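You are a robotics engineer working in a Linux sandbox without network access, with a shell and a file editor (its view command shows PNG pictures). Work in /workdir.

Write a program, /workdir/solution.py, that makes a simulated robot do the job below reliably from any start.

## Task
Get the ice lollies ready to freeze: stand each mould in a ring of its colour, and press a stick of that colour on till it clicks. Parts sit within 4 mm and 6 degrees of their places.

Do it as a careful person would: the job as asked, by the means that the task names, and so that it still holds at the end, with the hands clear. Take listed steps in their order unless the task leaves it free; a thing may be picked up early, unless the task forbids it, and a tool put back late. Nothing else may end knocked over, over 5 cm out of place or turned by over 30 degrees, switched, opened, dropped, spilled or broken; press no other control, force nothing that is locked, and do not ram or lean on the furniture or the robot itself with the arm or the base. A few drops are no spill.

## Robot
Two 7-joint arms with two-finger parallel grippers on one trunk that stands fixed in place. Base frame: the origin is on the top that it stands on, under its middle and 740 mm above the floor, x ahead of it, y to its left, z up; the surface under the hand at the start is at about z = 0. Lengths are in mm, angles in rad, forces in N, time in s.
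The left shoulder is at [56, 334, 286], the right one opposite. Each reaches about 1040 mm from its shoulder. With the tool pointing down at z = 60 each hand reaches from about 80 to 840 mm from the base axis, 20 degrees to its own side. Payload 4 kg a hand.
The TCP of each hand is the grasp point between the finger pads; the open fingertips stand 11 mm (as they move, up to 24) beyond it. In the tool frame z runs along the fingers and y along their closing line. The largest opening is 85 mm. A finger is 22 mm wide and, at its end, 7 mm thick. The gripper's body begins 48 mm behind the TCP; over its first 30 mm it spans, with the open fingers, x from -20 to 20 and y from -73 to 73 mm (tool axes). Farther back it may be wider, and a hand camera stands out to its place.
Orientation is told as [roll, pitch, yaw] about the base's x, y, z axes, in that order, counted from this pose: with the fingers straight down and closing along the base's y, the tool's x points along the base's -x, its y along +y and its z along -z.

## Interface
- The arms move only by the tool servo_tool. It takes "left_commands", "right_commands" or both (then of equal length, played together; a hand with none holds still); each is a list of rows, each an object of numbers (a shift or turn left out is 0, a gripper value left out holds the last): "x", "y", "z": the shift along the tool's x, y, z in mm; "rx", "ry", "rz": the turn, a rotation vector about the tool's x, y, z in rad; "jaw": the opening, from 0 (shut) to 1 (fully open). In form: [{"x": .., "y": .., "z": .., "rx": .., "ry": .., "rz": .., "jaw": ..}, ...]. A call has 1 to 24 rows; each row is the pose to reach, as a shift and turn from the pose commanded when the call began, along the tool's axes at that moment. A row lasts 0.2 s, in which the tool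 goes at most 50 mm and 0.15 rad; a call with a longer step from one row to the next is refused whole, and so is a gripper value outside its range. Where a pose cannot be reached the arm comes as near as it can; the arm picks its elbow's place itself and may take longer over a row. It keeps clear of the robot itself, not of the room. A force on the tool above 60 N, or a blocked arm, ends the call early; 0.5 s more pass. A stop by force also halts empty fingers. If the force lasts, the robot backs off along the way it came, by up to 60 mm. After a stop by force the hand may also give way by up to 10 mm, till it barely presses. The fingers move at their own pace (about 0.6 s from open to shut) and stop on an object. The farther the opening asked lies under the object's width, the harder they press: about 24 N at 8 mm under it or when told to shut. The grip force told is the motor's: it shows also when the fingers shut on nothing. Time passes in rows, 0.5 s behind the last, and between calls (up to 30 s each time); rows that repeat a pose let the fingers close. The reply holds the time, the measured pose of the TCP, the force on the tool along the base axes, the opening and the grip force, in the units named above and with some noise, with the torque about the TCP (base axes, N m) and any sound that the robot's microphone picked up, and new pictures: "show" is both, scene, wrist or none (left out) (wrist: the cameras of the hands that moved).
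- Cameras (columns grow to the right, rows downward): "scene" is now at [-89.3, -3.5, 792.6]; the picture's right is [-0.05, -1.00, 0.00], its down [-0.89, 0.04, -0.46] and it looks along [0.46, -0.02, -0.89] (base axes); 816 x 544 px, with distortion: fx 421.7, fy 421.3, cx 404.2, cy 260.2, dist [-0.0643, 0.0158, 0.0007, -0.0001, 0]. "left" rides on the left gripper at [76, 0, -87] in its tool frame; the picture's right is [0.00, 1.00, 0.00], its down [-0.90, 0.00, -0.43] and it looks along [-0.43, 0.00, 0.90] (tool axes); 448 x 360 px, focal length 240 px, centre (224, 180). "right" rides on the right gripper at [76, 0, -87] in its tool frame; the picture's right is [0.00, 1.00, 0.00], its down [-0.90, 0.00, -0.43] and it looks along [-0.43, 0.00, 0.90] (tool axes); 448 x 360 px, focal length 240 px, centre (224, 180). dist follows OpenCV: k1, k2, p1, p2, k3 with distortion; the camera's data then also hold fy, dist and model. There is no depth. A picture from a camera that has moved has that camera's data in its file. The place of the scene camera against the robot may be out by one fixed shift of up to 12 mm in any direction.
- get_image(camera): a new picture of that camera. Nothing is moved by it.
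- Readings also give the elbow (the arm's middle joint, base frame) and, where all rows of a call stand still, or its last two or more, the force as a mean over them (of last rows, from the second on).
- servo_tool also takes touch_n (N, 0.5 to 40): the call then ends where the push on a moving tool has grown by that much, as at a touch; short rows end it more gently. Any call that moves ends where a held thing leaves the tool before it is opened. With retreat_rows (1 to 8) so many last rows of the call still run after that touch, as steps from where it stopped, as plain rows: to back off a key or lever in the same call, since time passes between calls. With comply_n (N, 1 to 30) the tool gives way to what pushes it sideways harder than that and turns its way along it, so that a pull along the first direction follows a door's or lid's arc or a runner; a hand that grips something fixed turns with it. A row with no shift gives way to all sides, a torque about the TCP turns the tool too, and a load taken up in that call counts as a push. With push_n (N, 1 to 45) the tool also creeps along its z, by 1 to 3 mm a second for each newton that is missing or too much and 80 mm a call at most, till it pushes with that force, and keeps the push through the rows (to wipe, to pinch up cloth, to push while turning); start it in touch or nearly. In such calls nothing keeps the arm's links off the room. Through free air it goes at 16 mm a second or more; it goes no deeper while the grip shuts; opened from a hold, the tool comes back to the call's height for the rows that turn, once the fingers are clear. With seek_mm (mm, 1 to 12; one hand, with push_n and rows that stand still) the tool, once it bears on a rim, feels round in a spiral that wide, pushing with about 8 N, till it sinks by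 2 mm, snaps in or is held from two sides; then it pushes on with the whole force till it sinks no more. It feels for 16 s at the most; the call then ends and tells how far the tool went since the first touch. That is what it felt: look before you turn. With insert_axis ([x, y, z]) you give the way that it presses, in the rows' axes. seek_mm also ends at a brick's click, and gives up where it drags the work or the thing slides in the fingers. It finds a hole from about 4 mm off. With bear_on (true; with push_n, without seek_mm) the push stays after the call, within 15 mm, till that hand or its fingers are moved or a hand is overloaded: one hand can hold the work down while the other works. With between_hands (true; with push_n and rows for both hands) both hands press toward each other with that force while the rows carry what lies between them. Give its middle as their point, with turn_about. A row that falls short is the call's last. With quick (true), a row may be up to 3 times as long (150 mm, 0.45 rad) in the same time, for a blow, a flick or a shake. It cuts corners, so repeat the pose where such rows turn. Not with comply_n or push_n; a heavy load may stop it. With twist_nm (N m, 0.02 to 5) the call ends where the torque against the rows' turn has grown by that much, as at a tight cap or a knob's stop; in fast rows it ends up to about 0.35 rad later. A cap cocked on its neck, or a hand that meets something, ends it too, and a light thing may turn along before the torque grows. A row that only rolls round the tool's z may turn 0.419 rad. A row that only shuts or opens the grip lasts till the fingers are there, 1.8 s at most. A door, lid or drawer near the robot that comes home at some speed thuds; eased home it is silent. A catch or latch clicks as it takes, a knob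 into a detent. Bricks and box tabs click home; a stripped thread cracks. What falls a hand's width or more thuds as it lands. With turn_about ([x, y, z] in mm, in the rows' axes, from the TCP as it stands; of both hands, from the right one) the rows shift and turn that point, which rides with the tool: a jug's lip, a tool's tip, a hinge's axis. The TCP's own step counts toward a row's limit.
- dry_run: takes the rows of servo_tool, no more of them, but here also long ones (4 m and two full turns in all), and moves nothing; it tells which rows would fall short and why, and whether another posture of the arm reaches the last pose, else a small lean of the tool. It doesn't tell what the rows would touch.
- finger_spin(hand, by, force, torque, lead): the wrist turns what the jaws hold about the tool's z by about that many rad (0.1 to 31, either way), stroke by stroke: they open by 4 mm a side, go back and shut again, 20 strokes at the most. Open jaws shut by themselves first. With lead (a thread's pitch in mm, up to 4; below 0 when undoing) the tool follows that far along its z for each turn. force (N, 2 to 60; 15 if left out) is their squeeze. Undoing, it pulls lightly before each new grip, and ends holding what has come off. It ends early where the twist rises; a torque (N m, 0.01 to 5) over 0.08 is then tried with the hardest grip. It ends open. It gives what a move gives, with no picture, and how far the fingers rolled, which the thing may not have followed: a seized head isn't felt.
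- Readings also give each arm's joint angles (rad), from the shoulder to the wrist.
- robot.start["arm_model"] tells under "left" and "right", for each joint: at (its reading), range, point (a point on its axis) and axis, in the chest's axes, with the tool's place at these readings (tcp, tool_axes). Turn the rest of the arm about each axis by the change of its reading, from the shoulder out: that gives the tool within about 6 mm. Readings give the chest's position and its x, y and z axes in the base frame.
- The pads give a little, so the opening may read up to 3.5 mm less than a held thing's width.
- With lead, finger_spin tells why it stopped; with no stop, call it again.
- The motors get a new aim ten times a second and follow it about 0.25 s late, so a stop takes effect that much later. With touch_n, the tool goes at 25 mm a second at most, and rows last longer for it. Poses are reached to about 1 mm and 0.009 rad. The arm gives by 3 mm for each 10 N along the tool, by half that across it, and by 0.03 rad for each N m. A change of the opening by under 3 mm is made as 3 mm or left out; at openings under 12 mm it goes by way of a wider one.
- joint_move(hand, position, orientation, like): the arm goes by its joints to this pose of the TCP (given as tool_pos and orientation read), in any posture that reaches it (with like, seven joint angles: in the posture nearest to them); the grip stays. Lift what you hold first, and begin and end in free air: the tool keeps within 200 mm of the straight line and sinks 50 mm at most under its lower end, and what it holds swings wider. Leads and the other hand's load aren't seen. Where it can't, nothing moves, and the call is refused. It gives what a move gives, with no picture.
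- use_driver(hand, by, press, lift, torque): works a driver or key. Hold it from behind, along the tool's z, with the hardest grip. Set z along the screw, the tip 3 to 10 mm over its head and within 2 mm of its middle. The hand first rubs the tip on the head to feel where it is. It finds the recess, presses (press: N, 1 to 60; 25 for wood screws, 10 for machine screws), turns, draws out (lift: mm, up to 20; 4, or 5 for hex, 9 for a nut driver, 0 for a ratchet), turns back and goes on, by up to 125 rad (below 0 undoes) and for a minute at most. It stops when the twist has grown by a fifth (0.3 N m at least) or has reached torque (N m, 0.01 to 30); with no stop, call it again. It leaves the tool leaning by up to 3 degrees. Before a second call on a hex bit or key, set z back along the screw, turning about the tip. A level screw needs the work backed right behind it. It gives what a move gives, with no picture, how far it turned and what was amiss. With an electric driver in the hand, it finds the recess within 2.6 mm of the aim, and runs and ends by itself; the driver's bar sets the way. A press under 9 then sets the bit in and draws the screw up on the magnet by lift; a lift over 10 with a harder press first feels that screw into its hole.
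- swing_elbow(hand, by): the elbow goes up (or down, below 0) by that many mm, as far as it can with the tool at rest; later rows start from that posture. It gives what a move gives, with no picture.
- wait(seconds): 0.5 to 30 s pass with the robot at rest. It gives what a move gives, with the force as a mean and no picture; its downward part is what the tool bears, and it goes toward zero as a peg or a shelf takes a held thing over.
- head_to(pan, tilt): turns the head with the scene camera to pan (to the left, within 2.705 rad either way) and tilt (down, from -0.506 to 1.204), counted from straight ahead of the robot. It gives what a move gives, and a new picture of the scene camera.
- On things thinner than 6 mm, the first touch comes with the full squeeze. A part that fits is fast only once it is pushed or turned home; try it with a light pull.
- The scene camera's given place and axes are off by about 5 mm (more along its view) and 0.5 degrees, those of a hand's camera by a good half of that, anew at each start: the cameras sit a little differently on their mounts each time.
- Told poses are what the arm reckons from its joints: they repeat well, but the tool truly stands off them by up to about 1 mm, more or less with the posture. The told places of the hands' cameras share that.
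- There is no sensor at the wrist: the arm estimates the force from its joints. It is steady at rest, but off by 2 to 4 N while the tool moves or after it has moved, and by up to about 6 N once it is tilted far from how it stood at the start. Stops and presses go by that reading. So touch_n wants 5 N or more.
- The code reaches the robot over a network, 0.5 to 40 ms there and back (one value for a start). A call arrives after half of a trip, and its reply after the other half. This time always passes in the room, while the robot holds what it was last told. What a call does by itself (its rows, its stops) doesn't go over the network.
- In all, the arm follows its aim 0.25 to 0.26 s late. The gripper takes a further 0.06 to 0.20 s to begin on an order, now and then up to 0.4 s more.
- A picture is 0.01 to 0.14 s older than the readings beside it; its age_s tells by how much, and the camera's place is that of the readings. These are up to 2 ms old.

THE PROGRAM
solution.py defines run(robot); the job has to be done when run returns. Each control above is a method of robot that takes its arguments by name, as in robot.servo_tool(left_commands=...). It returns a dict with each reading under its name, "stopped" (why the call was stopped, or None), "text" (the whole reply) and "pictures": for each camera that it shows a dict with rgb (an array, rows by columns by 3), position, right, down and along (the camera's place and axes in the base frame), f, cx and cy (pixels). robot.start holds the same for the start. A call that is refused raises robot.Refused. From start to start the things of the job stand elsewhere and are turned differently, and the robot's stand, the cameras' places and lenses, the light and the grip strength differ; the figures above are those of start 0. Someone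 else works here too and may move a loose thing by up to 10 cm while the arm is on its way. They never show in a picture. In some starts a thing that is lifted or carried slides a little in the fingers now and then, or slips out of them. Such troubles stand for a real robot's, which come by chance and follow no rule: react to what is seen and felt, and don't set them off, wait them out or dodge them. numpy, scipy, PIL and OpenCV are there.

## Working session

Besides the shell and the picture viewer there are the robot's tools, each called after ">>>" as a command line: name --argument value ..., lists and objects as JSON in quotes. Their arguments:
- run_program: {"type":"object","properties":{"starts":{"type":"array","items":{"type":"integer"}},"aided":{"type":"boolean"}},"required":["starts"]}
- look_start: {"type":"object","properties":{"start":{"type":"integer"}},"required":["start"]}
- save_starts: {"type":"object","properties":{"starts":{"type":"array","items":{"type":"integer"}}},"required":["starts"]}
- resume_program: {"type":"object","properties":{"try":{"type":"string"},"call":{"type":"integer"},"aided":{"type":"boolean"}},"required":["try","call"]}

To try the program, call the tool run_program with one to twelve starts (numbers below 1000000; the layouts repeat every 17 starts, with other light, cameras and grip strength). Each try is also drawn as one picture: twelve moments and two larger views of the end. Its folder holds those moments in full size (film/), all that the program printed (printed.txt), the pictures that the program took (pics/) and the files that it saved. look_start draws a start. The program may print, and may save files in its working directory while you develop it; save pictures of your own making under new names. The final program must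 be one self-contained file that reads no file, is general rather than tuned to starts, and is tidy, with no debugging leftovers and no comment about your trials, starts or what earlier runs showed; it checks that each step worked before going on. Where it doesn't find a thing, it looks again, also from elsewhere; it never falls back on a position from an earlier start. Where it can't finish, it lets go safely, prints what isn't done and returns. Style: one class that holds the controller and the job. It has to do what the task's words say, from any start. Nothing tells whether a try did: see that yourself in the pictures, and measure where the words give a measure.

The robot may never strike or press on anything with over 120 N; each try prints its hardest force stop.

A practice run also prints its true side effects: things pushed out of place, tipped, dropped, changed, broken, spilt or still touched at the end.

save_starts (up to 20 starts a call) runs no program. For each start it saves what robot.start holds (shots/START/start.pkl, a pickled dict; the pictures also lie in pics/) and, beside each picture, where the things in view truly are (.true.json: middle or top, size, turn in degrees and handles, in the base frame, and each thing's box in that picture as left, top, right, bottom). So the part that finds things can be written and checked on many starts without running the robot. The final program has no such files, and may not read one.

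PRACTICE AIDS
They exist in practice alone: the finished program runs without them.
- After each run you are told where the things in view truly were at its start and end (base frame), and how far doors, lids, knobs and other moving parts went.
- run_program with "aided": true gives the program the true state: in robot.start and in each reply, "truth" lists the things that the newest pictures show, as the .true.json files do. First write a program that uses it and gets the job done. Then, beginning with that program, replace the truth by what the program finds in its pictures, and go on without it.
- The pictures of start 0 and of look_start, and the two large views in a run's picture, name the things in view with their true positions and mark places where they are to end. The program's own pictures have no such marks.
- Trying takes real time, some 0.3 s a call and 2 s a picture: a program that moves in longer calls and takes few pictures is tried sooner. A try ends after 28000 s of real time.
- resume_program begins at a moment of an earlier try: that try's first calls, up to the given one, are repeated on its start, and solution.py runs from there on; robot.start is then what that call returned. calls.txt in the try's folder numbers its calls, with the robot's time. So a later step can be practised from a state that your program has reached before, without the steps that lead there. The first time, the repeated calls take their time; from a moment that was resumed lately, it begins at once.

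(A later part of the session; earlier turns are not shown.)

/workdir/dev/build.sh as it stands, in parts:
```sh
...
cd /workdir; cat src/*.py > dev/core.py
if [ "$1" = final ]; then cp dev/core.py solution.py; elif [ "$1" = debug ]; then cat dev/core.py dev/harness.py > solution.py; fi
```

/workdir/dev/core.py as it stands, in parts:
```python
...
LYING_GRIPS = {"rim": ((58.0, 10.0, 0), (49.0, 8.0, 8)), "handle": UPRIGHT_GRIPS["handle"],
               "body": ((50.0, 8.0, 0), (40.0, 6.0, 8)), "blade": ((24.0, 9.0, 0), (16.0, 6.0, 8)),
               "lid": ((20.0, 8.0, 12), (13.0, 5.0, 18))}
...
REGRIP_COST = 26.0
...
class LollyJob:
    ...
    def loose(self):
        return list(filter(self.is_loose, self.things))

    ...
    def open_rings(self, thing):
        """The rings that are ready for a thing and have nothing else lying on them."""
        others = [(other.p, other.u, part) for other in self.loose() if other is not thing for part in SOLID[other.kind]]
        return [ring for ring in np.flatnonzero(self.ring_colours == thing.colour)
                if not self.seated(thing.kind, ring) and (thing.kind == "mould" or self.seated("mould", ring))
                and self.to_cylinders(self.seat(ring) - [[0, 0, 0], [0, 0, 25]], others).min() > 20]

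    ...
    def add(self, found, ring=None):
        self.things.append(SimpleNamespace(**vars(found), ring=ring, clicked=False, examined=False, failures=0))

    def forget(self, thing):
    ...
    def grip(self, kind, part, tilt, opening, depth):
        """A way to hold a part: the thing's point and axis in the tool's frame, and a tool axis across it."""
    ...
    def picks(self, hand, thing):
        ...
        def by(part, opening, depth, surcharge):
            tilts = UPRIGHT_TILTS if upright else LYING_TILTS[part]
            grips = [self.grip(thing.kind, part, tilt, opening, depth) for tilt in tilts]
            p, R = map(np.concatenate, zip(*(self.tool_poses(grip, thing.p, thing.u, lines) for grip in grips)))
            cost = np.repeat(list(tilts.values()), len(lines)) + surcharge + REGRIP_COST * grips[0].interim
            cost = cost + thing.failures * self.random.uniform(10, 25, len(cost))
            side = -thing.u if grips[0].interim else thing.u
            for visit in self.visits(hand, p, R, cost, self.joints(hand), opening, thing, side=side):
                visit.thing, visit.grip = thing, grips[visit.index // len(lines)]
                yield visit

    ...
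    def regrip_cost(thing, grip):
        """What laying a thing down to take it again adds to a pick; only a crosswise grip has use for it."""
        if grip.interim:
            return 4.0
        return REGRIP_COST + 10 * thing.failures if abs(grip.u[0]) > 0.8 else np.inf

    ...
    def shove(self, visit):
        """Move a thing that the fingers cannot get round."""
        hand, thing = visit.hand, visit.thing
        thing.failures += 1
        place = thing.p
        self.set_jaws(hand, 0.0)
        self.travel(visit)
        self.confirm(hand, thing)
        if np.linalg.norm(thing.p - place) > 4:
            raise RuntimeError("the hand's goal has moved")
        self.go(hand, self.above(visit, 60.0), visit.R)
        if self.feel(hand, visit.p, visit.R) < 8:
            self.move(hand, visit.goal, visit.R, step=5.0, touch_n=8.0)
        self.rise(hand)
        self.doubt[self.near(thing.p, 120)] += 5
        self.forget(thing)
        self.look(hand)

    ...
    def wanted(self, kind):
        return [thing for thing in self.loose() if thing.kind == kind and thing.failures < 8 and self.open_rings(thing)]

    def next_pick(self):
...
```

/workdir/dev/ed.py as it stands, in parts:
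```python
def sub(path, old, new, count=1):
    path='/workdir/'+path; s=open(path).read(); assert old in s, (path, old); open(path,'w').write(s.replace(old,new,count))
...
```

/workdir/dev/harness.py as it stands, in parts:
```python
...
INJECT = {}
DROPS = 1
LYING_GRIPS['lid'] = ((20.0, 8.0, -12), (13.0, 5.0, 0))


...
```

```bash
cd /workdir; cat src/40_arm.py src/60_move.py
```

```text
    # ------------------------------------------------------------------ the arms' model

    def read_arm(self, hand):
        """An arm's joint axes, moved to where they lie with all joints at zero."""
        model = self.robot.start["arm_model"][hand]
        chest = np.array(self.robot.start["chest position"])
        low, high = np.array(model["range"]).T
        arm = SimpleNamespace(points=np.array(model["point"]) + chest, axes=self.unit(np.array(model["axis"])),
                              tcp=np.array(model["tcp"]) + chest, low=low, high=high,
                              frame=Rotation.from_matrix(np.array(model["tool_axes"]).T).as_matrix())
        arm.tcp, arm.frame, arm.points, arm.axes = (part[0] for part in self.forward(arm, -np.array([model["at"]])))
        return arm

    def forward(self, arm, q):
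        """For n postures: the TCP, the tool's axes, and each joint's point and axis."""
        turns = self.turn((q[..., None] * arm.axes).reshape(-1, 3)).reshape(len(q), 7, 3, 3)
        frame, shift, points, axes = np.eye(3)[None], np.zeros((len(q), 3)), [], []
        for i in range(7):
            points.append(frame @ arm.points[i] + shift)
            frame = frame @ turns[:, i]
            axes.append(frame @ arm.axes[i])
            shift = points[-1] - frame @ arm.points[i]
        return frame @ arm.tcp + shift, frame @ arm.frame, np.stack(points, 1), np.stack(axes, 1)

    def rates(self, arm, q):
        """For n postures: the TCP, the tool's axes, and how each joint shifts (per REACH_UNIT) and turns the tool."""
        tcp, frame, points, axes = self.forward(arm, q)
        return tcp, frame, np.concatenate([np.cross(axes, tcp[:, None] - points) / REACH_UNIT, axes], 2)

    def agility(self, arm, q):
        """How far postures are from singular ones, in which the tool cannot move some way."""
        rates = self.rates(arm, q.reshape(-1, 7))[2]
        return np.sqrt(np.abs(np.linalg.eigvalsh(rates.transpose(0, 2, 1) @ rates)[:, 0])).reshape(q.shape[:-1])

    def follow(self, arm, q, p, R, rounds=3):
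        """Postures for the poses, reached from q by the least joint motion, and which of them are sound."""
        for k in range(rounds + 1):
            tcp, frame, rates = self.rates(arm, q)
            error = np.hstack([(p - tcp) / REACH_UNIT, Rotation.from_matrix(R @ frame.transpose(0, 2, 1)).as_rotvec()])
            if k < rounds:
                step = (rates @ np.linalg.solve(rates.transpose(0, 2, 1) @ rates + 1e-4 * np.eye(6),
                                                error[..., None]))[..., 0]
                q = q + step / np.maximum(np.abs(step).max(1, keepdims=True) / 0.3, 1)
        return q, (np.linalg.norm(error, axis=1) < 0.004) & (self.joint_room(arm, q) > 0.05)

    @staticmethod
    def joint_room(arm, q):
        """How far postures are from a joint's end, or from a stretched elbow."""
        reserve = np.array([0.06, 0.06, 0.06, 0.0, 0.06, 0.06, 0.06])
        return np.minimum((np.minimum(q - arm.low, arm.high - q) - reserve).min(-1), q[..., 3] - 0.25)

    def postures(self, arm, p, R):
        """Rough postures for n poses: the pose's index, the joints, and how far the elbow is swung aside."""
        shoulder, elbow, wrist = arm.points[[1, 3, 5]]
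        upper, lower = elbow[2] - shoulder[2], wrist[2] - elbow[2]
        index, swivel, flip_shoulder, flip_wrist = self.grid(
            np.arange(len(p)), (0.0, -0.4, 0.4, -0.8, 0.8, -1.2, 1.2), (0, 1), (0, 1))
        reach = (p - (arm.tcp[2] - wrist[2]) * R[:, :, 2] - shoulder)[index]
        length = np.linalg.norm(reach, axis=1)
        bend = np.arccos(np.clip((length ** 2 - upper ** 2 - lower ** 2) / (2 * upper * lower), -1, 1))
        ahead = self.unit(reach)
        level = self.unit(np.cross(UP, ahead))
        hinge = np.cos(swivel)[:, None] * level + np.sin(swivel)[:, None] * np.cross(ahead, level)
        lift = np.arctan2(lower * np.sin(bend), upper + lower * np.cos(bend))[:, None]
        along = np.cos(lift) * ahead + np.sin(lift) * np.cross(ahead, hinge)
        upper_frame = np.stack([np.cross(hinge, along), hinge, along], 2)
        wrist_turn = (upper_frame @ self.turn(bend[:, None] * [0, 1, 0])).transpose(0, 2, 1) @ R[index] @ arm.frame.T

        def euler(m, flip):
            sign = 1 - 2 * flip
            return (np.arctan2(sign * m[:, 1, 2], sign * m[:, 0, 2]), sign * np.arccos(np.clip(m[:, 2, 2], -1, 1)),
                    np.arctan2(sign * m[:, 2, 1], -sign * m[:, 2, 0]))

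        q = np.column_stack([*euler(upper_frame, flip_shoulder), bend, *euler(wrist_turn, flip_wrist)])
        q = q * np.sign(arm.axes.sum(1))
        sound = self.joint_room(arm, q) > 0.04
        return index[sound], q[sound], swivel[sound]

    @staticmethod
    def fingertip(gap):
        """How far the fingertips stand beyond the TCP at an opening."""
        return np.sqrt(57.15 ** 2 - (gap / 2 - 5.5) ** 2) - 32.5

    def hand_balls(self, gap):
        """Balls (x, y, z, radius) in the tool's frame that enclose the hand at an opening."""
        tip, half = self.fingertip(gap), gap / 2
        balls = [(0, 0, z, 40) for z in (-125, -165, -205, -245)]
        balls += [(0, 0, -310, 57), (79, 0, -100, 21), (52, 0, -115, 12), (-42, 0, -97, 20), (-42, 0, -113, 19)]
        balls += [(50, y, -156, 25) for y in (-28, 0, 28)]
        for side in (-1, 1):
            balls += [(x, side * (half + 3.5), tip - 4, 4.5) for x in (-7, 7)]
            balls += [(x, side * (half + 7), tip - back, 7.5) for x in (-4, 4) for back in (13, 26)]
            balls += [(0, side * (half + 12), tip - 47, 19), (0, side * (half / 2 + 38), tip / 2 - 71, 16),
                      (0, side * (53 + half / 6), -85, 16), (0, side * 18, -72, 26)]
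        return np.array(balls, float)

    def finger_boxes(self, hand):
        """Boxes round a hand's two fingers as they stand."""
        (p, R), gap = self.pose(hand), self.gap(hand)
        return [(p + R @ [0, side * (gap / 2 + 4.5), self.fingertip(gap) - 29], R, np.array([12.0, 5.0, 30.0]))
                for side in (-1, 1)]

    def body(self, hand, q, balls):
        """Centres and radii of balls that enclose an arm, and the given balls on its tool, for n postures."""
        tcp, frame, points, _ = self.forward(self.arms[hand], q)
        shares = np.array([0.25, 0.45, 0.65, 0.85, 1.0])[:, None]
        shoulder, elbow, wrist = (points[:, i, None] for i in (1, 3, 5))
        centres = np.concatenate([shoulder + shares * (elbow - shoulder), elbow + shares[:4] * (wrist - elbow),
                                  tcp[:, None] + balls[:, :3] @ frame.transpose(0, 2, 1)], 1)
        return centres, np.concatenate([[60, 58, 58, 60, 68, 55, 52, 50, 52], balls[:, 3]])

    def joints(self, hand):
        return np.array(self.state[hand + "_joint angles"], float)

    def pose(self, hand):
        turn = Rotation.from_euler("xyz", self.state[hand + "_orientation"]).as_matrix()
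        return np.array(self.state[hand + "_tool_pos"], float), turn @ TOOL_DOWN

    def gap(self, hand):
        return float(np.clip(self.state[hand + "_finger_gap"], 0, 85))

    def arm_balls(self, hand):
        """Centres and radii of balls that enclose an arm as it stands."""
        centres, radii = self.body(hand, self.joints(hand)[None], self.hand_balls(self.gap(hand)))
        return centres[0], radii

    def robot_balls(self):
        """Centres and radii of balls that enclose the whole robot as it stands."""
        centres, radii = map(list, zip(*map(self.arm_balls, HANDS)))
        for p, u, (low, high, r, _) in self.fixed_cylinders():
            stations = np.linspace(low, high, int((high - low) / r) + 2)
            centres.append(p + stations[:, None] * u)
            radii.append(np.full(len(stations), r))
        return np.vstack(centres), np.concatenate(radii)

    def fixed_cylinders(self):
        """The parts of the robot that stay in place: the head's foot and post, and each arm's column."""
        cylinders = [(np.zeros(3), UP, (0.0, 60.0, 52.0, 52.0)),
                     (85 * UP, self.heading(0.0), (-100.0, 76.0, 36.0, 36.0)),
                     (np.array([-10.0, 0, 105.0]), self.heading(np.pi, 1.38), (0.0, 520.0, 20.0, 20.0))]
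        for arm in self.arms.values():
            foot = arm.points[0] * [1, 1, 0]
            cylinders += [(foot, UP, (0.0, 220.0, 50.0, 50.0)), (foot, UP, (220.0, 335.0, 68.0, 68.0))]
        return cylinders

    # ------------------------------------------------------------------ motion

    def command(self, control, **arguments):
        try:
            self.state = getattr(self.robot, control)(**arguments)
        except self.robot.Refused as refusal:
            raise RuntimeError(f"{control} was refused: {refusal}") from refusal
        self.clicks += any(line.startswith("heard") and ("snap" in line or "click" in line)
                           for line in self.state["text"].splitlines())

    def move(self, hand, p, R, step=35.0, **options):
        """Go straight towards a pose in rows of about step mm; returns how far from it the tool ends."""
        here, frame = self.pose(hand)
        change = np.append((p - here) @ frame, Rotation.from_matrix(frame.T @ R).as_rotvec())
        count = min(int(max(np.linalg.norm(change[:3]) / step, np.linalg.norm(change[3:]) / 0.12)) + 1, 23)
        rows = [dict(zip(("x", "y", "z", "rx", "ry", "rz"), (change * min(k / count, 1)).tolist()))
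                for k in range(1, count + 2)]
        self.command("servo_tool", **{hand + "_commands": rows}, **options)
        return np.linalg.norm(self.pose(hand)[0] - p)

    def go(self, hand, p, R):
        """Go straight to a pose through free air."""
        if self.move(hand, p, R) > 5:
            raise RuntimeError(f"the {hand} hand fell short of its pose")

    def feel(self, hand, p, R):
        """Go slowly towards a pose until the tool bears on something; returns how far above it it stops."""
        for force in (6.0, 8.0, 8.0):
            before = self.pose(hand)[0][2]
            self.move(hand, p, R, step=5.0, touch_n=force)
            height = self.pose(hand)[0][2]
            if not self.state["stopped"] or height - p[2] < 2 or before - height < 2:
                break
        return height - p[2]

    def set_jaws(self, hand, gap):
        self.command("servo_tool", **{hand + "_commands": [{"jaw": gap / FULL_OPENING}] * 3})

    def rise(self, hand):
        """Go straight up until the hand and its load are above everything on the table."""
        p, R = self.pose(hand)
        balls = self.carried_balls(self.gap(hand), self.grip_of(hand))
        lowest = (p[2] + balls[:, :3] @ R[2] - balls[:, 3] - self.margin(balls[:, 3])).min()
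        if lowest < TRAVEL_FLOOR - 3:
            self.move(hand, p + (TRAVEL_FLOOR + 3 - lowest) * self.away(R), R)

    def grip_of(self, hand):
        return self.load.grip if self.load and self.load.hand == hand else None

    def hop(self, hand, goal, splits=4):
        """One straight joint move, split until the tool's path is nearly straight too."""
        start = self.joints(hand)
        p, R, points, _ = self.forward(self.arms[hand], np.linspace(start, goal, 9))
        bulge = np.linalg.norm(p - np.linspace(p[0], p[-1], 9), axis=1).max()
        if not splits or (bulge < 120 and p[:, 2].min() > p[[0, -1], 2].min() - 30):
            try:
                self.command("joint_move", hand=hand, position=p[-1].tolist(), like=goal.tolist(),
                             orientation=Rotation.from_matrix(R[-1] @ TOOL_DOWN).as_euler("xyz").tolist())
            except RuntimeError:
                if splits < 2:
                    raise
            else:
                self.check_load()
                astray = np.linalg.norm(self.forward(self.arms[hand], self.joints(hand)[None])[2][0] - points[-1], axis=1)
                if self.state["stopped"] or astray.max() > 80 or np.abs(self.joints(hand) - goal).max() > 1.2:
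                    raise RuntimeError(f"the {hand} arm did not get to its posture")
                return
        self.hop(hand, (start + goal) / 2, splits - 1)
        self.hop(hand, goal, splits - 1)

    def travel(self, visit):
        """Bring an arm to the top of a visit, once the other arm is out of the way."""
        hand, start, grip = visit.hand, self.joints(visit.hand), self.grip_of(visit.hand)
        balls = self.carried_balls(max(visit.gap, self.gap(hand)), grip)
        stops = self.route(hand, start, visit.top, balls, grip)
        if stops is None:
            raise RuntimeError(f"the {hand} arm has no free way")
        legs = list(zip([start] + stops, stops))
        postures = np.vstack([np.linspace(a, b, int(np.abs(b - a).max() / 0.15) + 2) for a, b in legs] + [visit.path])
        centres, radii = self.body(hand, postures, balls)
        swept = centres.reshape(-1, 3), np.tile(radii, len(postures))
        if self.apart(*self.arm_balls(OTHER[hand]), *swept) < 1:
            self.park(OTHER[hand], swept)
        for a, b in legs:
            if np.abs(b - a).max() > 0.01:
                self.hop(hand, b)

    def park(self, hand, swept=None):
        """Rest an arm high beside its shoulder, out of the head's view and clear of swept balls."""
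        arm, start = self.arms[hand], self.joints(hand)
        signs, others = np.sign(arm.axes.sum(1)), self.arm_balls(OTHER[hand])
        bearing, lean = self.grid(np.radians(np.arange(-20, 161, 15)), (-0.15, -0.35, -0.55))
        zero = np.zeros(len(lean))
        rests = signs * np.column_stack([bearing * np.sign(arm.points[0, 1]), lean, zero, zero + 1.45, zero,
                                         zero + 1.6, zero + np.clip(start[6] * signs[6], -2.5, 2.5)])
        balls = self.hand_balls(self.gap(hand))
        clearance = self.arm_clearance(hand, rests, balls, TRAVEL_FLOOR, others=others)
        if swept is not None:
            clearance = np.minimum(clearance, self.apart(*self.body(hand, rests, balls), *swept))
        cost = 3 * np.abs(bearing - 0.5) - 2 * lean + self.crowding(clearance)
        for k in [k for k in np.argsort(cost) if clearance[k] > 0.6][:6]:
            stops = self.route(hand, start, rests[k], balls, others=others)
            if stops is not None:
                for a, b in zip([start] + stops, stops):
                    if np.abs(b - a).max() > 0.1:
                        self.hop(hand, b)
                return
        raise RuntimeError(f"the {hand} arm has no place to rest")

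    def hover(self, hands, spot, height, yaws=np.arange(12) * np.pi / 6, tilts=(0.0, 0.3, -0.3, 0.6)):
        """Bring one of the hands to a height over a spot, with its camera looking at it; returns the hand."""
        yaw, tilt = self.grid(yaws, tilts)
        R = self.turn(yaw[:, None] * UP) @ self.turn(tilt[:, None] * [0, 1, 0]) @ TOOL_DOWN
        p = np.array([spot[0], spot[1], STAND_SIZE[2]]) - (height - STAND_SIZE[2]) * R[:, :, 2]
        visits = self.cheapest(self.visits(hand, p, R, 15 * np.abs(tilt - tilts[0]), self.joints(hand), self.gap(hand),
                                           lift=0) for hand in hands)
        visit = self.first_reachable(visits)
        if visit is None:
            raise RuntimeError("no hand can look at the spot")
        self.travel(visit)
        return visit.hand

    def facing(self, hand):
        """The yaw of a hand, as hover counts it."""
        closing = self.pose(hand)[1][:, 1]
        return np.arctan2(-closing[0], closing[1])
```

```bash
cd /workdir; cat src/20_vision.py
```

```text
    # ------------------------------------------------------------------ pictures

    @staticmethod
    def chroma(rgb):
        """Log ratios red/green and blue/green, which do not depend on the brightness."""
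        level = np.log(rgb.astype(np.float32) + 8)
        return level[..., 0] - level[..., 1], level[..., 2] - level[..., 1]

    def table_chroma(self, rgb):
        """The commonest yellowish chroma of a picture: the table, as this camera renders it."""
        red, blue = self.chroma(cv2.blur(rgb, (3, 3)))
        usable = (rgb.max(2) > 90) & (rgb.max(2) < 252)
        counts, reds, blues = np.histogram2d(red[usable], blue[usable], (50, 50), ((-0.2, 0.3), (-0.7, -0.2)))
        i, j = np.unravel_index(cv2.GaussianBlur(counts, (0, 0), 1.5).argmax(), counts.shape)
        return reds[i] + 0.005, blues[j] + 0.005

    def make_view(self, camera, picture):
        """A picture with its corrected camera and, per colour, a map of how much each pixel has it."""
        rgb = picture["rgb"]
        red, blue = self.chroma(rgb)
        red, blue = red - self.balance[camera][0], blue - self.balance[camera][1]
        maps = {"green": (-red - 0.1 * blue) / 0.38,
                "purple": np.minimum((red + 0.03) / 0.3, blue / 0.85),
                "orange": np.minimum((red - 0.1) / 0.3, (red - 0.6 * blue - 0.1) / 0.6),
                "pale green": (-red - 0.4 * blue - 0.03) / 0.17,
                "pale purple": np.minimum((red + 0.03) / 0.2, (blue - 0.1) / 0.4),
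                "pale orange": np.minimum((red - 0.03) / 0.14, (red - blue - 0.13) / 0.17),
                "wood": np.minimum(red, 0.36 - red + 0.5 * blue) / 0.12 * (blue < 0.3)}
        maps = {name: np.clip(value, 0, 1).astype(np.float32) for name, value in maps.items()}
        maps["coloured"] = np.max([maps[colour] for colour in COLOURS], axis=0)
        red, blue = cv2.blur(red, (3, 3)), cv2.blur(blue, (3, 3))
        glare = rgb.max(2) > 250
        table = (red > -0.12) & (red < 0.055) & (blue > -0.2) & (blue < np.where(glare, 0.27, 0.13))
        white = ~table & (blue > 0.13) & (red < 0.06) & (rgb.max(2) > 90)
        maps["white"] = (1 + white.astype(np.float32) - table) / 2
        axes = Rotation.from_matrix([picture["right"], picture["down"], picture["along"]]).as_matrix()
        view = SimpleNamespace(
            camera=camera, fingers=self.finger_boxes(camera) if camera in HANDS else [],
            rgb=rgb.astype(np.float32), maps=maps, shape=rgb.shape[:2],
            told=(np.array(picture["position"], float), axes),
            focal=np.array([picture["f"], picture.get("fy", picture["f"])]),
            centre=np.array([picture["cx"], picture["cy"]]) - 0.5,
            lens=np.array(picture.get("dist", np.zeros(5)), float))
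        self.mount(view, self.correction[camera])
        view.robot = self.robot_mask(view) & ((rgb.max(2) < 70) | ~table) & (maps["coloured"] < 0.4)
        return view

    def mount(self, view, correction):
        """Set a view's camera to its told place plus a shift and turn along its own axes."""
        position, axes = view.told
        view.eye = position + correction[:3] @ axes
        view.axes = self.turn(correction[3:]) @ axes

    @staticmethod
    def project(view, points):
        """Pixels of points; those behind the camera or far to its side land off the picture."""
        local = (points - view.eye) @ view.axes.T
        flat = np.clip(local[..., :2] / np.maximum(local[..., 2:], 1e-3), -3, 3)
        if view.lens.any():
            k1, k2, p1, p2, k3 = view.lens
            x, y = flat[..., 0], flat[..., 1]
            r2 = np.minimum(x * x + y * y, 2.5)
            gain = 1 + r2 * (k1 + r2 * (k2 + r2 * k3))
            flat = np.stack([x * gain + 2 * p1 * x * y + p2 * (r2 + 2 * x * x),
                             y * gain + 2 * p2 * x * y + p1 * (r2 + 2 * y * y)], -1)
        return flat * view.focal + view.centre

    @staticmethod
    def scale(view, points):
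        """Pixels per millimetre at points."""
        return view.focal[0] / np.linalg.norm(points - view.eye, axis=-1)

    @staticmethod
    def on_plane(view, pixels, height):
        """Where the rays of pixels meet a level plane; far away if they miss it."""
        flat = ((pixels - view.centre) / view.focal).reshape(-1, 1, 2)
        flat = cv2.undistortPoints(flat, np.eye(3), view.lens).reshape(-1, 2)
        rays = np.column_stack([flat, np.ones(len(flat))]) @ view.axes
        return view.eye + rays * (max(view.eye[2] - height, 1.0) / np.maximum(-rays[:, 2:], 1e-4))

    @staticmethod
    def sample(image, pixels, outside=0.0):
        """Interpolated values of an image at pixels."""
        count, width = pixels.size // 2, 512
        padded = np.zeros((count + width - count % width, 2), np.float32)
        padded[:count] = pixels.reshape(-1, 2)
        values = cv2.remap(np.asarray(image, np.float32), padded.reshape(-1, width, 2), None, cv2.INTER_LINEAR,
                           borderMode=cv2.BORDER_CONSTANT, borderValue=(outside,) * 3)
        return values.reshape(len(padded), -1)[:count].reshape(pixels.shape[:-1] + image.shape[2:])

    def paint(self, view, mask, points):
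        """Mark the convex hull of points in a mask."""
        points = points[(points - view.eye) @ view.axes[2] > 5]
        if len(points) > 2:
            hull = cv2.convexHull(np.round(self.project(view, points) * 8).astype(np.int32))
            cv2.fillConvexPoly(mask, hull, 1, shift=3)

    def paint_solid(self, view, mask, solid, p, u, margin):
        side = self.unit(np.cross(u, [0.31, 0.83, 0.47]))
        angles = np.linspace(0, 2 * np.pi, 20, endpoint=False)[:, None]
        circle = np.cos(angles) * side + np.sin(angles) * np.cross(u, side)
        for low, high, r_low, r_high in solid:
            self.paint(view, mask, np.vstack([p + (low - margin) * u + (r_low + margin) * circle,
                                              p + (high + margin) * u + (r_high + margin) * circle]))

    def paint_box(self, view, mask, box):
        centre, axes, half = box
        corners = np.column_stack(self.grid(*[np.linspace(-1, 1, 5)] * 3))
        self.paint(view, mask, centre + (corners * half) @ axes.T)

    def robot_mask(self, view):
        """Where the robot may show in a view."""
        mask = np.zeros(view.shape, np.uint8)
        for centre, radius in zip(*self.robot_balls()):
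            if (centre - view.eye) @ view.axes[2] > 0.7 * radius + 15:
                self.paint_solid(view, mask, ((-0.6 * radius, 0.6 * radius, radius, radius),), centre,
                                 self.unit(centre - view.eye), 5)
        return mask > 0

    # ------------------------------------------------------------------ outlines

    def outline(self, view, solid, p, u, spacing):
        """The outline of a solid in n poses: points, outward normals, and which are not inside it."""
        p, u = np.atleast_2d(p)[:, None], np.atleast_2d(u)[:, None]
        to_eye = view.eye - p
        height = (to_eye * u).sum(-1, keepdims=True)
        distance = np.maximum(np.linalg.norm(to_eye - height * u, axis=-1, keepdims=True), 1e-3)
        near = (to_eye - height * u) / distance
        frame = np.concatenate([near, np.cross(u, near), u], 1)
        height, distance = height[:, 0], distance[:, 0]
        local, normals = [], []
        for low, high, r_low, r_high in solid:
            flare = (r_high - r_low) / (high - low) if high > low else 0.0
            graze = np.arccos(np.clip((r_low + flare * (height - low)) / distance, -1, 1))
            count = max(2, round(2.4 * r_high / spacing))
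            arc = (2 * np.arange(count) + 1) / count - 1
            for s, r, faces in ((high, r_high, height > high), (low, r_low, height <= low)):
                angle = np.where(faces, np.pi + arc * (np.pi - graze), arc * graze)
                cos, sin, rise = np.cos(angle), np.sin(angle), s - height
                local.append(np.stack([r * cos, r * sin, np.full_like(cos, s)], -1))
                normals.append(np.stack([cos * rise, sin * rise, distance * cos - r], -1)
                               * np.where(rise < 0, -1, 1)[..., None])
            count = round((high - low) / spacing)
            s = np.tile(low + (high - low) * (np.arange(count) + 0.5) / max(count, 1), 2)
            angle, r = graze * np.repeat([1, -1], count), r_low + flare * (s - low)
            cos, sin = np.cos(angle), np.sin(angle)
            local.append(np.stack([r * cos, r * sin, s + 0 * cos], -1))
            normals.append(np.stack([cos, sin, np.full_like(cos, -flare)], -1))
        local, normals = np.concatenate(local, 1), self.unit(np.concatenate(normals, 1))
        outer = np.ones(local.shape[:2], bool)
        if len(solid) > 1:
            x, y, z = np.moveaxis(local + 2.5 * normals, -1, 0)
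            x, z = x - distance, z - height + 1e-6
            closest = height - z * distance * x / (x * x + y * y + 1e-9)
            for low, high, r_low, r_high in solid:
                s = np.clip(closest, low, high)
                share, r = (s - height) / z, r_low + (r_high - r_low) * (s - low) / (high - low)
                outer &= (distance + share * x) ** 2 + (share * y) ** 2 > r * r
        return p + local @ frame, normals @ frame, outer

    def in_front(self, view, points):
        """Which points are not hidden by the stand, the holder or the fingers before the camera."""
        clear = np.ones(points.shape[:-1], bool)
        for centre, axes, half in view.fingers + [self.box(*piece, -1.5) for piece in self.furniture()]:
            eye, ray = (view.eye - centre) @ axes, (points - view.eye) @ axes + 1e-9
            middle, extent = -eye / ray, np.abs(half / ray)
            clear &= (middle - extent).max(-1) > np.minimum((middle + extent).min(-1), 1.0)
        return clear

    def flanks(self, view, points, normals):
        """The pixels just inside and just outside of outline points."""
        pixel = 1 / self.scale(view, points)[..., None]
        return self.project(view, points - 2.2 * normals), self.project(view, points + (1.8 + 0.8 * pixel) * normals)

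    def in_sight(self, view, colour, points, inside, outside):
        """Which outline points can show an edge: not hidden, and not before something of the same colour."""
        return (self.in_front(view, points) * (1 - self.sample(view.hidden[colour], inside, 1.0))
                * (1 - self.sample(view.backdrop[colour], outside, 1.0)))

    def contrast(self, view, colour, solid, p, u, spacing=3.0):
        """For n poses: how well the colour fills the outline and stops at it, and the share in sight."""
        points, normals, outer = self.outline(view, solid, p, u, spacing)
        inside, outside = self.flanks(view, points, normals)
        sight = outer * self.in_sight(view, colour, points, inside, outside)
        step = self.sample(view.maps[colour], inside) - self.sample(view.maps[colour], outside)
        step = (0.75 * np.clip(step / 0.4, -1, 1) + 0.25 * step) * sight
        return step.sum(1) / (sight.sum(1) + 0.06 * outer.sum(1)), sight.sum(1) / outer.sum(1)

    def find_edges(self, view, colour, pixels, normals, reach):
        """How far along its normal from each pixel the colour ends, and how clearly."""
        offsets = np.arange(-reach - 1.5, reach + 1.51, 0.5)
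        profile = self.sample(view.maps[colour], pixels[:, None] + offsets[:, None] * normals[:, None], np.nan)
        drop = np.nan_to_num(profile[:, :-6] - profile[:, 6:])
        offsets = offsets[3:-3]
        best = (np.minimum(drop, 0.3 + drop / 2) * (1 - 0.35 * (offsets / reach) ** 2)).argmax(1)
        across = offsets[best][:, None] + np.linspace(-2, 2, 9)
        rgb = self.sample(view.rgb, pixels[:, None] + across[..., None] * normals[:, None])
        change = rgb[:, :1] - rgb[:, -1:]
        share = np.clip(((rgb - rgb[:, -1:]) * change).sum(-1) / ((change ** 2).sum(-1) + 1), 0, 1)
        return across[:, 0] + 0.5 * (share.sum(1) - 0.5), drop[np.arange(len(best)), best]

    def fit(self, outlines, start, covariance, reach):
        """Move parameters from an uncertain start until their outlines lie on colour edges.

        outlines(parameters) lists (view, colour, points, normals, usable), one entry a view. Each view
        may also shift and swell its edges a little. Returns the parameters, their new covariance and
        the share of the usable points that an edge supports.
        """
        basis, count = np.linalg.cholesky(covariance), len(start)
        x = np.zeros(count + 3 * len(outlines(start)))
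        for search in (reach, reach, reach / 2, reach / 4, 0):
            values, rows = start + basis @ x[:count], []
            nudged = [[self.project(view, points) for view, _, points, _, _ in outlines(values + 0.01 * column)]
                      for column in basis.T]
            for k, (view, colour, points, normals, usable) in enumerate(outlines(values)):
                pixels, scale = self.project(view, points), self.scale(view, points.mean(0))
                normals = self.unit(self.project(view, points + 0.5 * normals) - pixels)
                noise, own = np.hypot(0.6, 0.5 * scale), slice(count + 3 * k, count + 3 * k + 3)
                rates = np.zeros((len(points), len(x)))
                rates[:, :count] = np.column_stack([((moved[k] - pixels) * normals).sum(1) / 0.01 for moved in nudged])
                rates[:, own] = noise * np.column_stack([1.3 * normals, np.full(len(points), 0.4)])
                pixels = pixels + (rates[:, own] @ x[own])[:, None] * normals
                width = np.ceil(max(2.5 * noise, search * scale))
                error, clarity = self.find_edges(view, colour, pixels, normals, width)
                weight = usable * np.clip((clarity - 0.12) / 0.2, 0, 1)
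                rows.append((rates / noise, error / noise, np.full(len(error), width / noise), usable, weight,
                             weight / max(weight.sum() / 40, 1)))
            rates, errors, widths, usable, weights, shares = map(np.concatenate, zip(*rows))
            step = np.zeros(len(x))
            for softness in (1.0, 0.5, 0.25, 0.25):
                trust = shares / (1 + ((errors - rates @ step) / np.maximum(softness * widths, 1.5)) ** 2) ** 2
                information = rates.T @ (trust[:, None] * rates) + np.eye(len(x))
                step = np.linalg.solve(information, rates.T @ (trust * errors) - x)
            x = x + step
        support = (weights * (np.abs(errors - rates @ step) < 1.5)).sum() / (usable.sum() + 3)
        return start + basis @ x[:count], basis @ np.linalg.inv(information)[:count, :count] @ basis.T, support

    def solid_outline(self, view, colour, solid, p, u):
        """The entry for fit of a solid in a view."""
        points, normals, outer = (part[0] for part in self.outline(view, solid, p, self.unit(u), 2.0))
        usable = outer * self.in_sight(view, colour, points, *self.flanks(view, points, normals))
        return view, colour, points, normals, usable

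    def stand_outline(self, view, stand):
        """The entry for fit of the stand's rings in a view."""
        points, normals, _ = self.outline(view, (RING,), self.ring_centres(stand), np.tile(UP, (6, 1)), 3.5)
        points, normals = points.reshape(-1, 3), normals.reshape(-1, 3)
        return view, "coloured", points, normals, 1 - self.sample(view.covered, self.project(view, points), 1.0)

    def holder_outline(self, view, holder):
        """The entry for fit of those edges of the holder's top that are turned away from the camera."""
        centre, axes, half = self.box(holder, HOLDER_SIZE)
        side, along = self.grid(np.arange(4) * np.pi / 2, np.linspace(-0.9, 0.9, 25))
        normals = self.heading(side)
        points = centre + ((normals + along[:, None] * np.cross(UP, normals) + UP) * half) @ axes.T
        normals = normals @ axes.T
        free = 1 - self.sample(view.covered | (view.maps["coloured"] > 0.5), self.project(view, points), 1.0)
        return view, "wood", points, normals, free * (((points - view.eye) * normals).sum(1) > 0)

    # ------------------------------------------------------------------ furniture

    def plan_view(self, view, name, height):
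        """A map of a view laid on a level plane, from -1 to 1; 0 where the view does not show the plane."""
        pixels = self.project(view, np.column_stack([self.cells, np.full(len(self.cells), height)]))
        return self.sample((2 * view.maps[name] - 1) * ~view.robot, pixels).reshape(PLAN_CELLS)

    def match(self, plan, pattern, radius, yaws):
        """The (x, y, yaw) at which pattern(x, y) agrees best with a plan view, and how well (up to 1)."""
        span = np.arange(-radius, radius + 1, PLAN_STEP)
        x, y = np.meshgrid(span, span, indexing="ij")

        def best_at(yaw):
            kernel = pattern(x * np.cos(yaw) + y * np.sin(yaw), y * np.cos(yaw) - x * np.sin(yaw))
            kernel = (kernel / np.abs(kernel).sum()).astype(np.float32)
            _, score, _, (j, i) = cv2.minMaxLoc(cv2.filter2D(plan, -1, kernel, borderType=cv2.BORDER_CONSTANT))
            return score, *(PLAN_ORIGIN + PLAN_STEP * np.array([i, j])), yaw

        rough = max(map(best_at, yaws))[3]
        score, *place = max(map(best_at, rough + (yaws[1] - yaws[0]) * np.linspace(-0.75, 0.75, 7)))
        return np.array(place), score

    def find_leaflet(self, view):
        """Find the middle of the leaflet's lower edge and the wall behind it; each yaw points away from us."""
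        def foot(x, y):
            beside = (np.abs(y) > LEAFLET_WIDTH / 2 + 15) & (np.abs(y) < LEAFLET_WIDTH / 2 + 55)
            return ((np.abs(y) < LEAFLET_WIDTH / 2) * (np.abs(x) < 30) * np.sign(x)
                    - 3.0 * beside * (x > -10) * (x < 30))

        def edge(x, y):
            return (np.abs(y) < 650) * (np.abs(x) < 30) * np.sign(x)

        plan = self.plan_view(view, "white", 0.0)
        leaflet, score = self.match(plan, foot, 270, np.arange(0, 2 * np.pi, 0.06))
        if score > 0.4:
            self.leaflet = leaflet
            behind = ((self.cells - leaflet[:2]) @ self.heading(leaflet[2])[:2] > 60).reshape(PLAN_CELLS)
            wall, score = self.match(plan * behind, edge, 660, leaflet[2] + np.arange(-0.3, 0.31, 0.04))
            self.wall = wall if score > 0.1 else leaflet + 195 * np.append(self.heading(leaflet[2])[:2], 0)

    def find_holder(self, view):
        """Where the holder is, looked for anywhere in a view, or None."""
        def top(x, y):
            outside = np.maximum(np.abs(x) - HOLDER_SIZE[0] / 2, np.abs(y) - HOLDER_SIZE[1] / 2)
            return np.where(outside < 0, np.where(outside > -20, 1.0, 0.3), -1.0 * (outside < 20))

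        holder, score = self.match(self.plan_view(view, "wood", HOLDER_SIZE[2]), top, 150, np.arange(0, np.pi, 0.08))
        return holder if score > 0.45 else None

    def find_stand(self, view):
        """Where the stand is, looked for anywhere in a view, or None."""
        def rings(x, y):
            radius = np.min([np.hypot(x - a, y - b) for a, b in RING_PLACES], axis=0)
            return 1.3 * (radius > 18) * (radius < 27) - 1.0 * (radius > 29) * (radius < 37)

        plan = self.plan_view(view, "coloured", STAND_SIZE[2])
        stand, score = self.match(plan, rings, 125, np.arange(0, np.pi, 0.06))
        if self.stand is not None:
            stand[2] += np.pi * round((self.stand[2] - stand[2]) / np.pi)
        return stand if score > 0.3 else None

    def read_ring_colours(self, view):
        band = self.ring_centres(self.stand)[:, None] + 23 * self.heading(np.arange(24) * np.pi / 12)
        votes = [self.sample(view.maps[colour], self.project(view, band)).sum(1) for colour in COLOURS]
        self.ring_colours = np.array(COLOURS)[np.argmax(votes, axis=0)]
```

```bash
cd /workdir; cp -r src /tmp/src_v4; cat > /tmp/e1.py <<'EOF'
import sys; sys.path.insert(0,'/workdir/dev')
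from ed import sub
sub('src/50_plan.py', """            cost = np.repeat(list(tilts.values()), len(lines)) + surcharge + REGRIP_COST * grips[0].interim
            cost = cost + thing.failures * self.random.uniform(10, 25, len(cost))
""", """            cost = np.repeat(list(tilts.values()), len(lines)) + thing.failures * self.random.uniform(10, 25, len(p))
            cost += surcharge + REGRIP_COST * grips[0].interim * (1 + thing.layings)
""")
sub('src/50_plan.py', """        return REGRIP_COST + 10 * thing.failures if abs(grip.u[0]) > 0.8 else np.inf""",
 """        return REGRIP_COST * (1 + thing.layings) + 10 * thing.failures if abs(grip.u[0]) > 0.8 else np.inf""")
sub('src/35_world.py', """        self.things.append(SimpleNamespace(**vars(found), ring=ring, clicked=False, examined=False, failures=0))""",
"""        self.things.append(SimpleNamespace(**vars(found), ring=ring, clicked=False, examined=False,
                                           failures=0, layings=0))""")
sub('src/70_job.py', """        thing.failures += 1
        thing.leaning, thing.grain""", """        thing.layings += 1
        thing.leaning, thing.grain""")
sub('src/70_job.py', """        return [thing for thing in self.loose() if thing.kind == kind and thing.failures < 8 and self.open_rings(thing)]""",
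"""        return [thing for thing in self.loose()
                if thing.kind == kind and thing.failures + thing.layings < 12 and self.open_rings(thing)]""")
sub('dev/harness.py', """DROPS = 1
LYING_GRIPS['lid'] = ((20.0, 8.0, -12), (13.0, 5.0, 0))
""", """DROPS = 0
""")
EOF
python /tmp/e1.py; grep -n "failures" dev/*.py | grep -v core.py; awk 'length > 120 {print FILENAME": "FNR": "length}' src/*.py; ls runs* 2>/dev/null | head; ls
```

```text
dev/fake.py:69:            if not any(np.linalg.norm(p-o.p)<15 for o in j.things): j.things.append(SimpleNamespace(kind=n[-5:],colour=n.split()[0],p=p,u=u,ring=None,clicked=False,examined=False,failures=0,grain=1,quality=1,view=None))
dev/harness.py:62:        return '%s %s p%s u%s q%.2f g%.1f f%d%s %s' % (t.colour, t.kind, _f(t.p, 0), _f(t.u, 2), getattr(t, 'quality', 0), getattr(t, 'grain', 0), t.failures, ' LEAN' * getattr(t, 'leaning', 0), s.vs(t))
dev/mc.py:26:        t=SimpleNamespace(kind=kind,colour=j.ring_colours[0],p=p,u=u,ring=None,clicked=False,examined=False,failures=0,grain=1,quality=1,view=None); j.things.append(t)
dev/mc2.py:26:        t=SimpleNamespace(kind=kind,colour=me.colour,p=p,u=u,ring=None,clicked=False,examined=False,failures=0,grain=1,quality=1,view=None); j.things.append(t)
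dev/why.py:20:    for r in range(6): j.things.append(SimpleNamespace(kind='mould',colour=j.ring_colours[r],p=j.seat(r),u=UP,ring=r,failures=0))
src/10_geom.py: 72: 127
src/30_things.py: 59: 121
src/35_world.py: 22: 121
src/35_world.py: 37: 121
src/50_plan.py: 82: 122
src/50_plan.py: 262: 124
src/60_move.py: 65: 122
002_start0
003_start0
004_start0
008_start0
009_start1
009_start2
009_start3
009_start4
010_start0
010_start2
dev
pics
runs
shots
solution.py
src
start0
```

```bash
cd /workdir; cat dev/brief.sh dev/full.sh; cat dev/fake.py
```

```text
#!/bin/bash
# brief.sh rundir... : troubles only
for d in "$@"; do echo "##### $d"; grep -E "^[a-z_]+: |^Not done|^END|Traceback|Error|left the tool|thud|NEW|GONE|MOVED|INJECT|seek|== .*(search|inspect|press|shove)" $d/debug.txt | cut -c1-170; done
#!/bin/bash
# full.sh rundir from to
sed 's/stopped in row \([0-9]*\) (.* hand): the force on the tool changed by as much as was asked.*commanded pose n[a-z ]* /STOP\1 /' $1/debug.txt | awk -v a=$2 -v b=$3 '{if (match($0,/#[0-9]+/)) n=substr($0,RSTART+1,RLENGTH-1)+0; if (n>=a && n<=b) print}' | cut -c1-200
"""Kinematic stand-in for the robot, with the true things, to test planning alone."""
import sys; sys.path.insert(0,'dev')
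from core import *; import pickle, time, copy
from colstat import truth
from test_shots import true_pose
class Refused(Exception): pass
class Fake:
    Refused=Refused
    def __init__(s,start): s.start=start; s.j=None; s.q={h:np.array(start[h+'_joint angles']) for h in HANDS}; s.gap={h:85. for h in HANDS}; s.t=0; s.hops=0
    def reply(s,**k):
        r={'stopped':None,'text':'heard: snap','t':s.t}
        for h in HANDS:
            p,R=s.j.forward(s.j.arms[h],s.q[h][None])[:2]
            r[h+'_tool_pos']=p[0]; r[h+'_orientation']=Rotation.from_matrix(R[0]@TOOL_DOWN).as_euler('xyz'); r[h+'_joint angles']=s.q[h]; r[h+'_finger_gap']=s.gap[h]; r[h+'_grasp_force']=0
        r.update(k); return r
    def joint_move(s,hand,position,orientation,like):
        s.t+=.5+3*np.abs(s.q[hand]-like).max(); s.q[hand]=np.array(like); s.hops+=1; return s.reply()
    def servo_tool(s,touch_n=None,**k):
        (key,rows),=k.items(); h=key.split('_')[0]; arm=s.j.arms[h]
        p,R=(a[0] for a in s.j.forward(arm,s.q[h][None])[:2]); s.t+=.5+.2*len(rows)
        for r in rows:
            if 'jaw' in r: s.gap[h]={28:38.,19:29.,0:GRIP_WIDTH[s.j.part]}.get(round(r['jaw']*85),r['jaw']*85); continue
            q,ok=s.j.follow(arm,s.q[h][None],(p+R@[r['x'],r['y'],r['z']])[None],(R@s.j.turn([r['rx'],r['ry'],r['rz']]))[None],4)
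            if ok[0]: s.q[h]=q[0]
        return s.reply()
class Job(LollyJob):
    verbose=False
    def look(s,c):
        v=object()
        for t in s.things: t.view=v
        return v
    def take_view(s,c): return None
    def release(s,gap):
        t=s.load.thing; super().release(gap); t.p=np.append(t.p[:2],s.depth_below(t.kind,t.u))
    def refit_grip(s,v): pass
    def read_ring(s,v,ring): return None,s.seat(ring)
    def inspect(s): s.hover(HANDS,s.stand,250.,tilts=(-.6,-.45)); s.rings_in_doubt=False
    def plan_view(s,*a):
        if not s.things: return super().plan_view(*a)
        ok=(s.cells[:,0]>-60)&(np.abs(s.cells[:,1])<600)&(s.before_wall(s.cells)>0)
        return np.where(ok,-1,1).reshape(PLAN_CELLS).astype(np.float32)
    def set_down(s,v):
        s.relaid+=1
        if s.verbose: print('  ',s.note,'-> laid at',v.p.round(),'cost %.1f'%v.cost)
        super().set_down(v)
    relaid=0; part='handle'; least=9
    def search(s): s.nsearch+=1
    def take(s,pick):
        s.part=pick.grip.part
        s.note='%s %s %s %s b%d gap %.0f roll %.2f cl %.1f cost %.1f'%(pick.hand[0],pick.thing.colour,s.part,pick.thing.p.round(),round(np.degrees(np.arctan2(pick.grip.u[0],-pick.grip.u[2]))),pick.gap,pick.R[2,1],pick.clearance,pick.cost); s.least=min(s.least,pick.clearance); s.worst=max(s.worst,pick.cost)
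        super().take(pick)
    def insert_mould(s,pl):
        s.worst=max(s.worst,pl.cost)
        if s.verbose: print('  ',s.note,'-> ring',pl.ring,'cost %.1f'%pl.cost,'t %.0f'%s.robot.t,'cpu %.0f'%(time.time()-s.t0))
        super().insert_mould(pl)
    def insert_stick(s,pl): s.insert_mould(pl); return True
def setup(i):
    s=pickle.load(open(f'shots/{i}/start.pkl','rb')); f=Fake(s); j=Job(f); f.j=j; j.nsearch=0; j.worst=0; j.t0=time.time()
    v=j.make_view('scene',s['pictures']['scene']); j.find_leaflet(v); j.stand=j.find_stand(v); j.read_ring_colours(v)
    T={}
    for k in range(i%17,77,17):
        for t in truth(k): T[(t['name'],tuple(t['centre']))]=t
    for t in T.values():
        n=t['name']; c=t['centre']
        if n=='lolly stand': y=np.radians(t['yaw']); j.stand=np.array([c[0],c[1],y+np.pi*round((j.stand[2]-y)/np.pi)])
        elif n=='stick holder': j.holder=np.array([c[0],c[1],np.radians(t['yaw'])])
        elif n[-5:] in KINDS:
            p,u=true_pose(t)
            if not any(np.linalg.norm(p-o.p)<15 for o in j.things): j.things.append(SimpleNamespace(kind=n[-5:],colour=n.split()[0],p=p,u=u,ring=None,clicked=False,examined=False,failures=0,grain=1,quality=1,view=None))
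    return j
def play(j,tag):
    for h in HANDS: j.attempt(j.park,h)
    j.work()
    for h in HANDS: j.attempt(j.park,h)
    print(tag,'n',len(j.things),'undone',j.undone(),[(t.kind,t.p.round(),t.u.round(2)) for t in j.loose()],'relaid',j.relaid,'least %.2f'%j.least,'sim %.0f hops %d worst %.0f cpu %.0f'%(j.robot.t,j.robot.hops,j.worst,time.time()-j.t0),flush=True)
if __name__=='__main__':
    Job.verbose='-v' in sys.argv
    for i in [int(a) for a in sys.argv[1:] if a!='-v']: play(setup(i),i)
```

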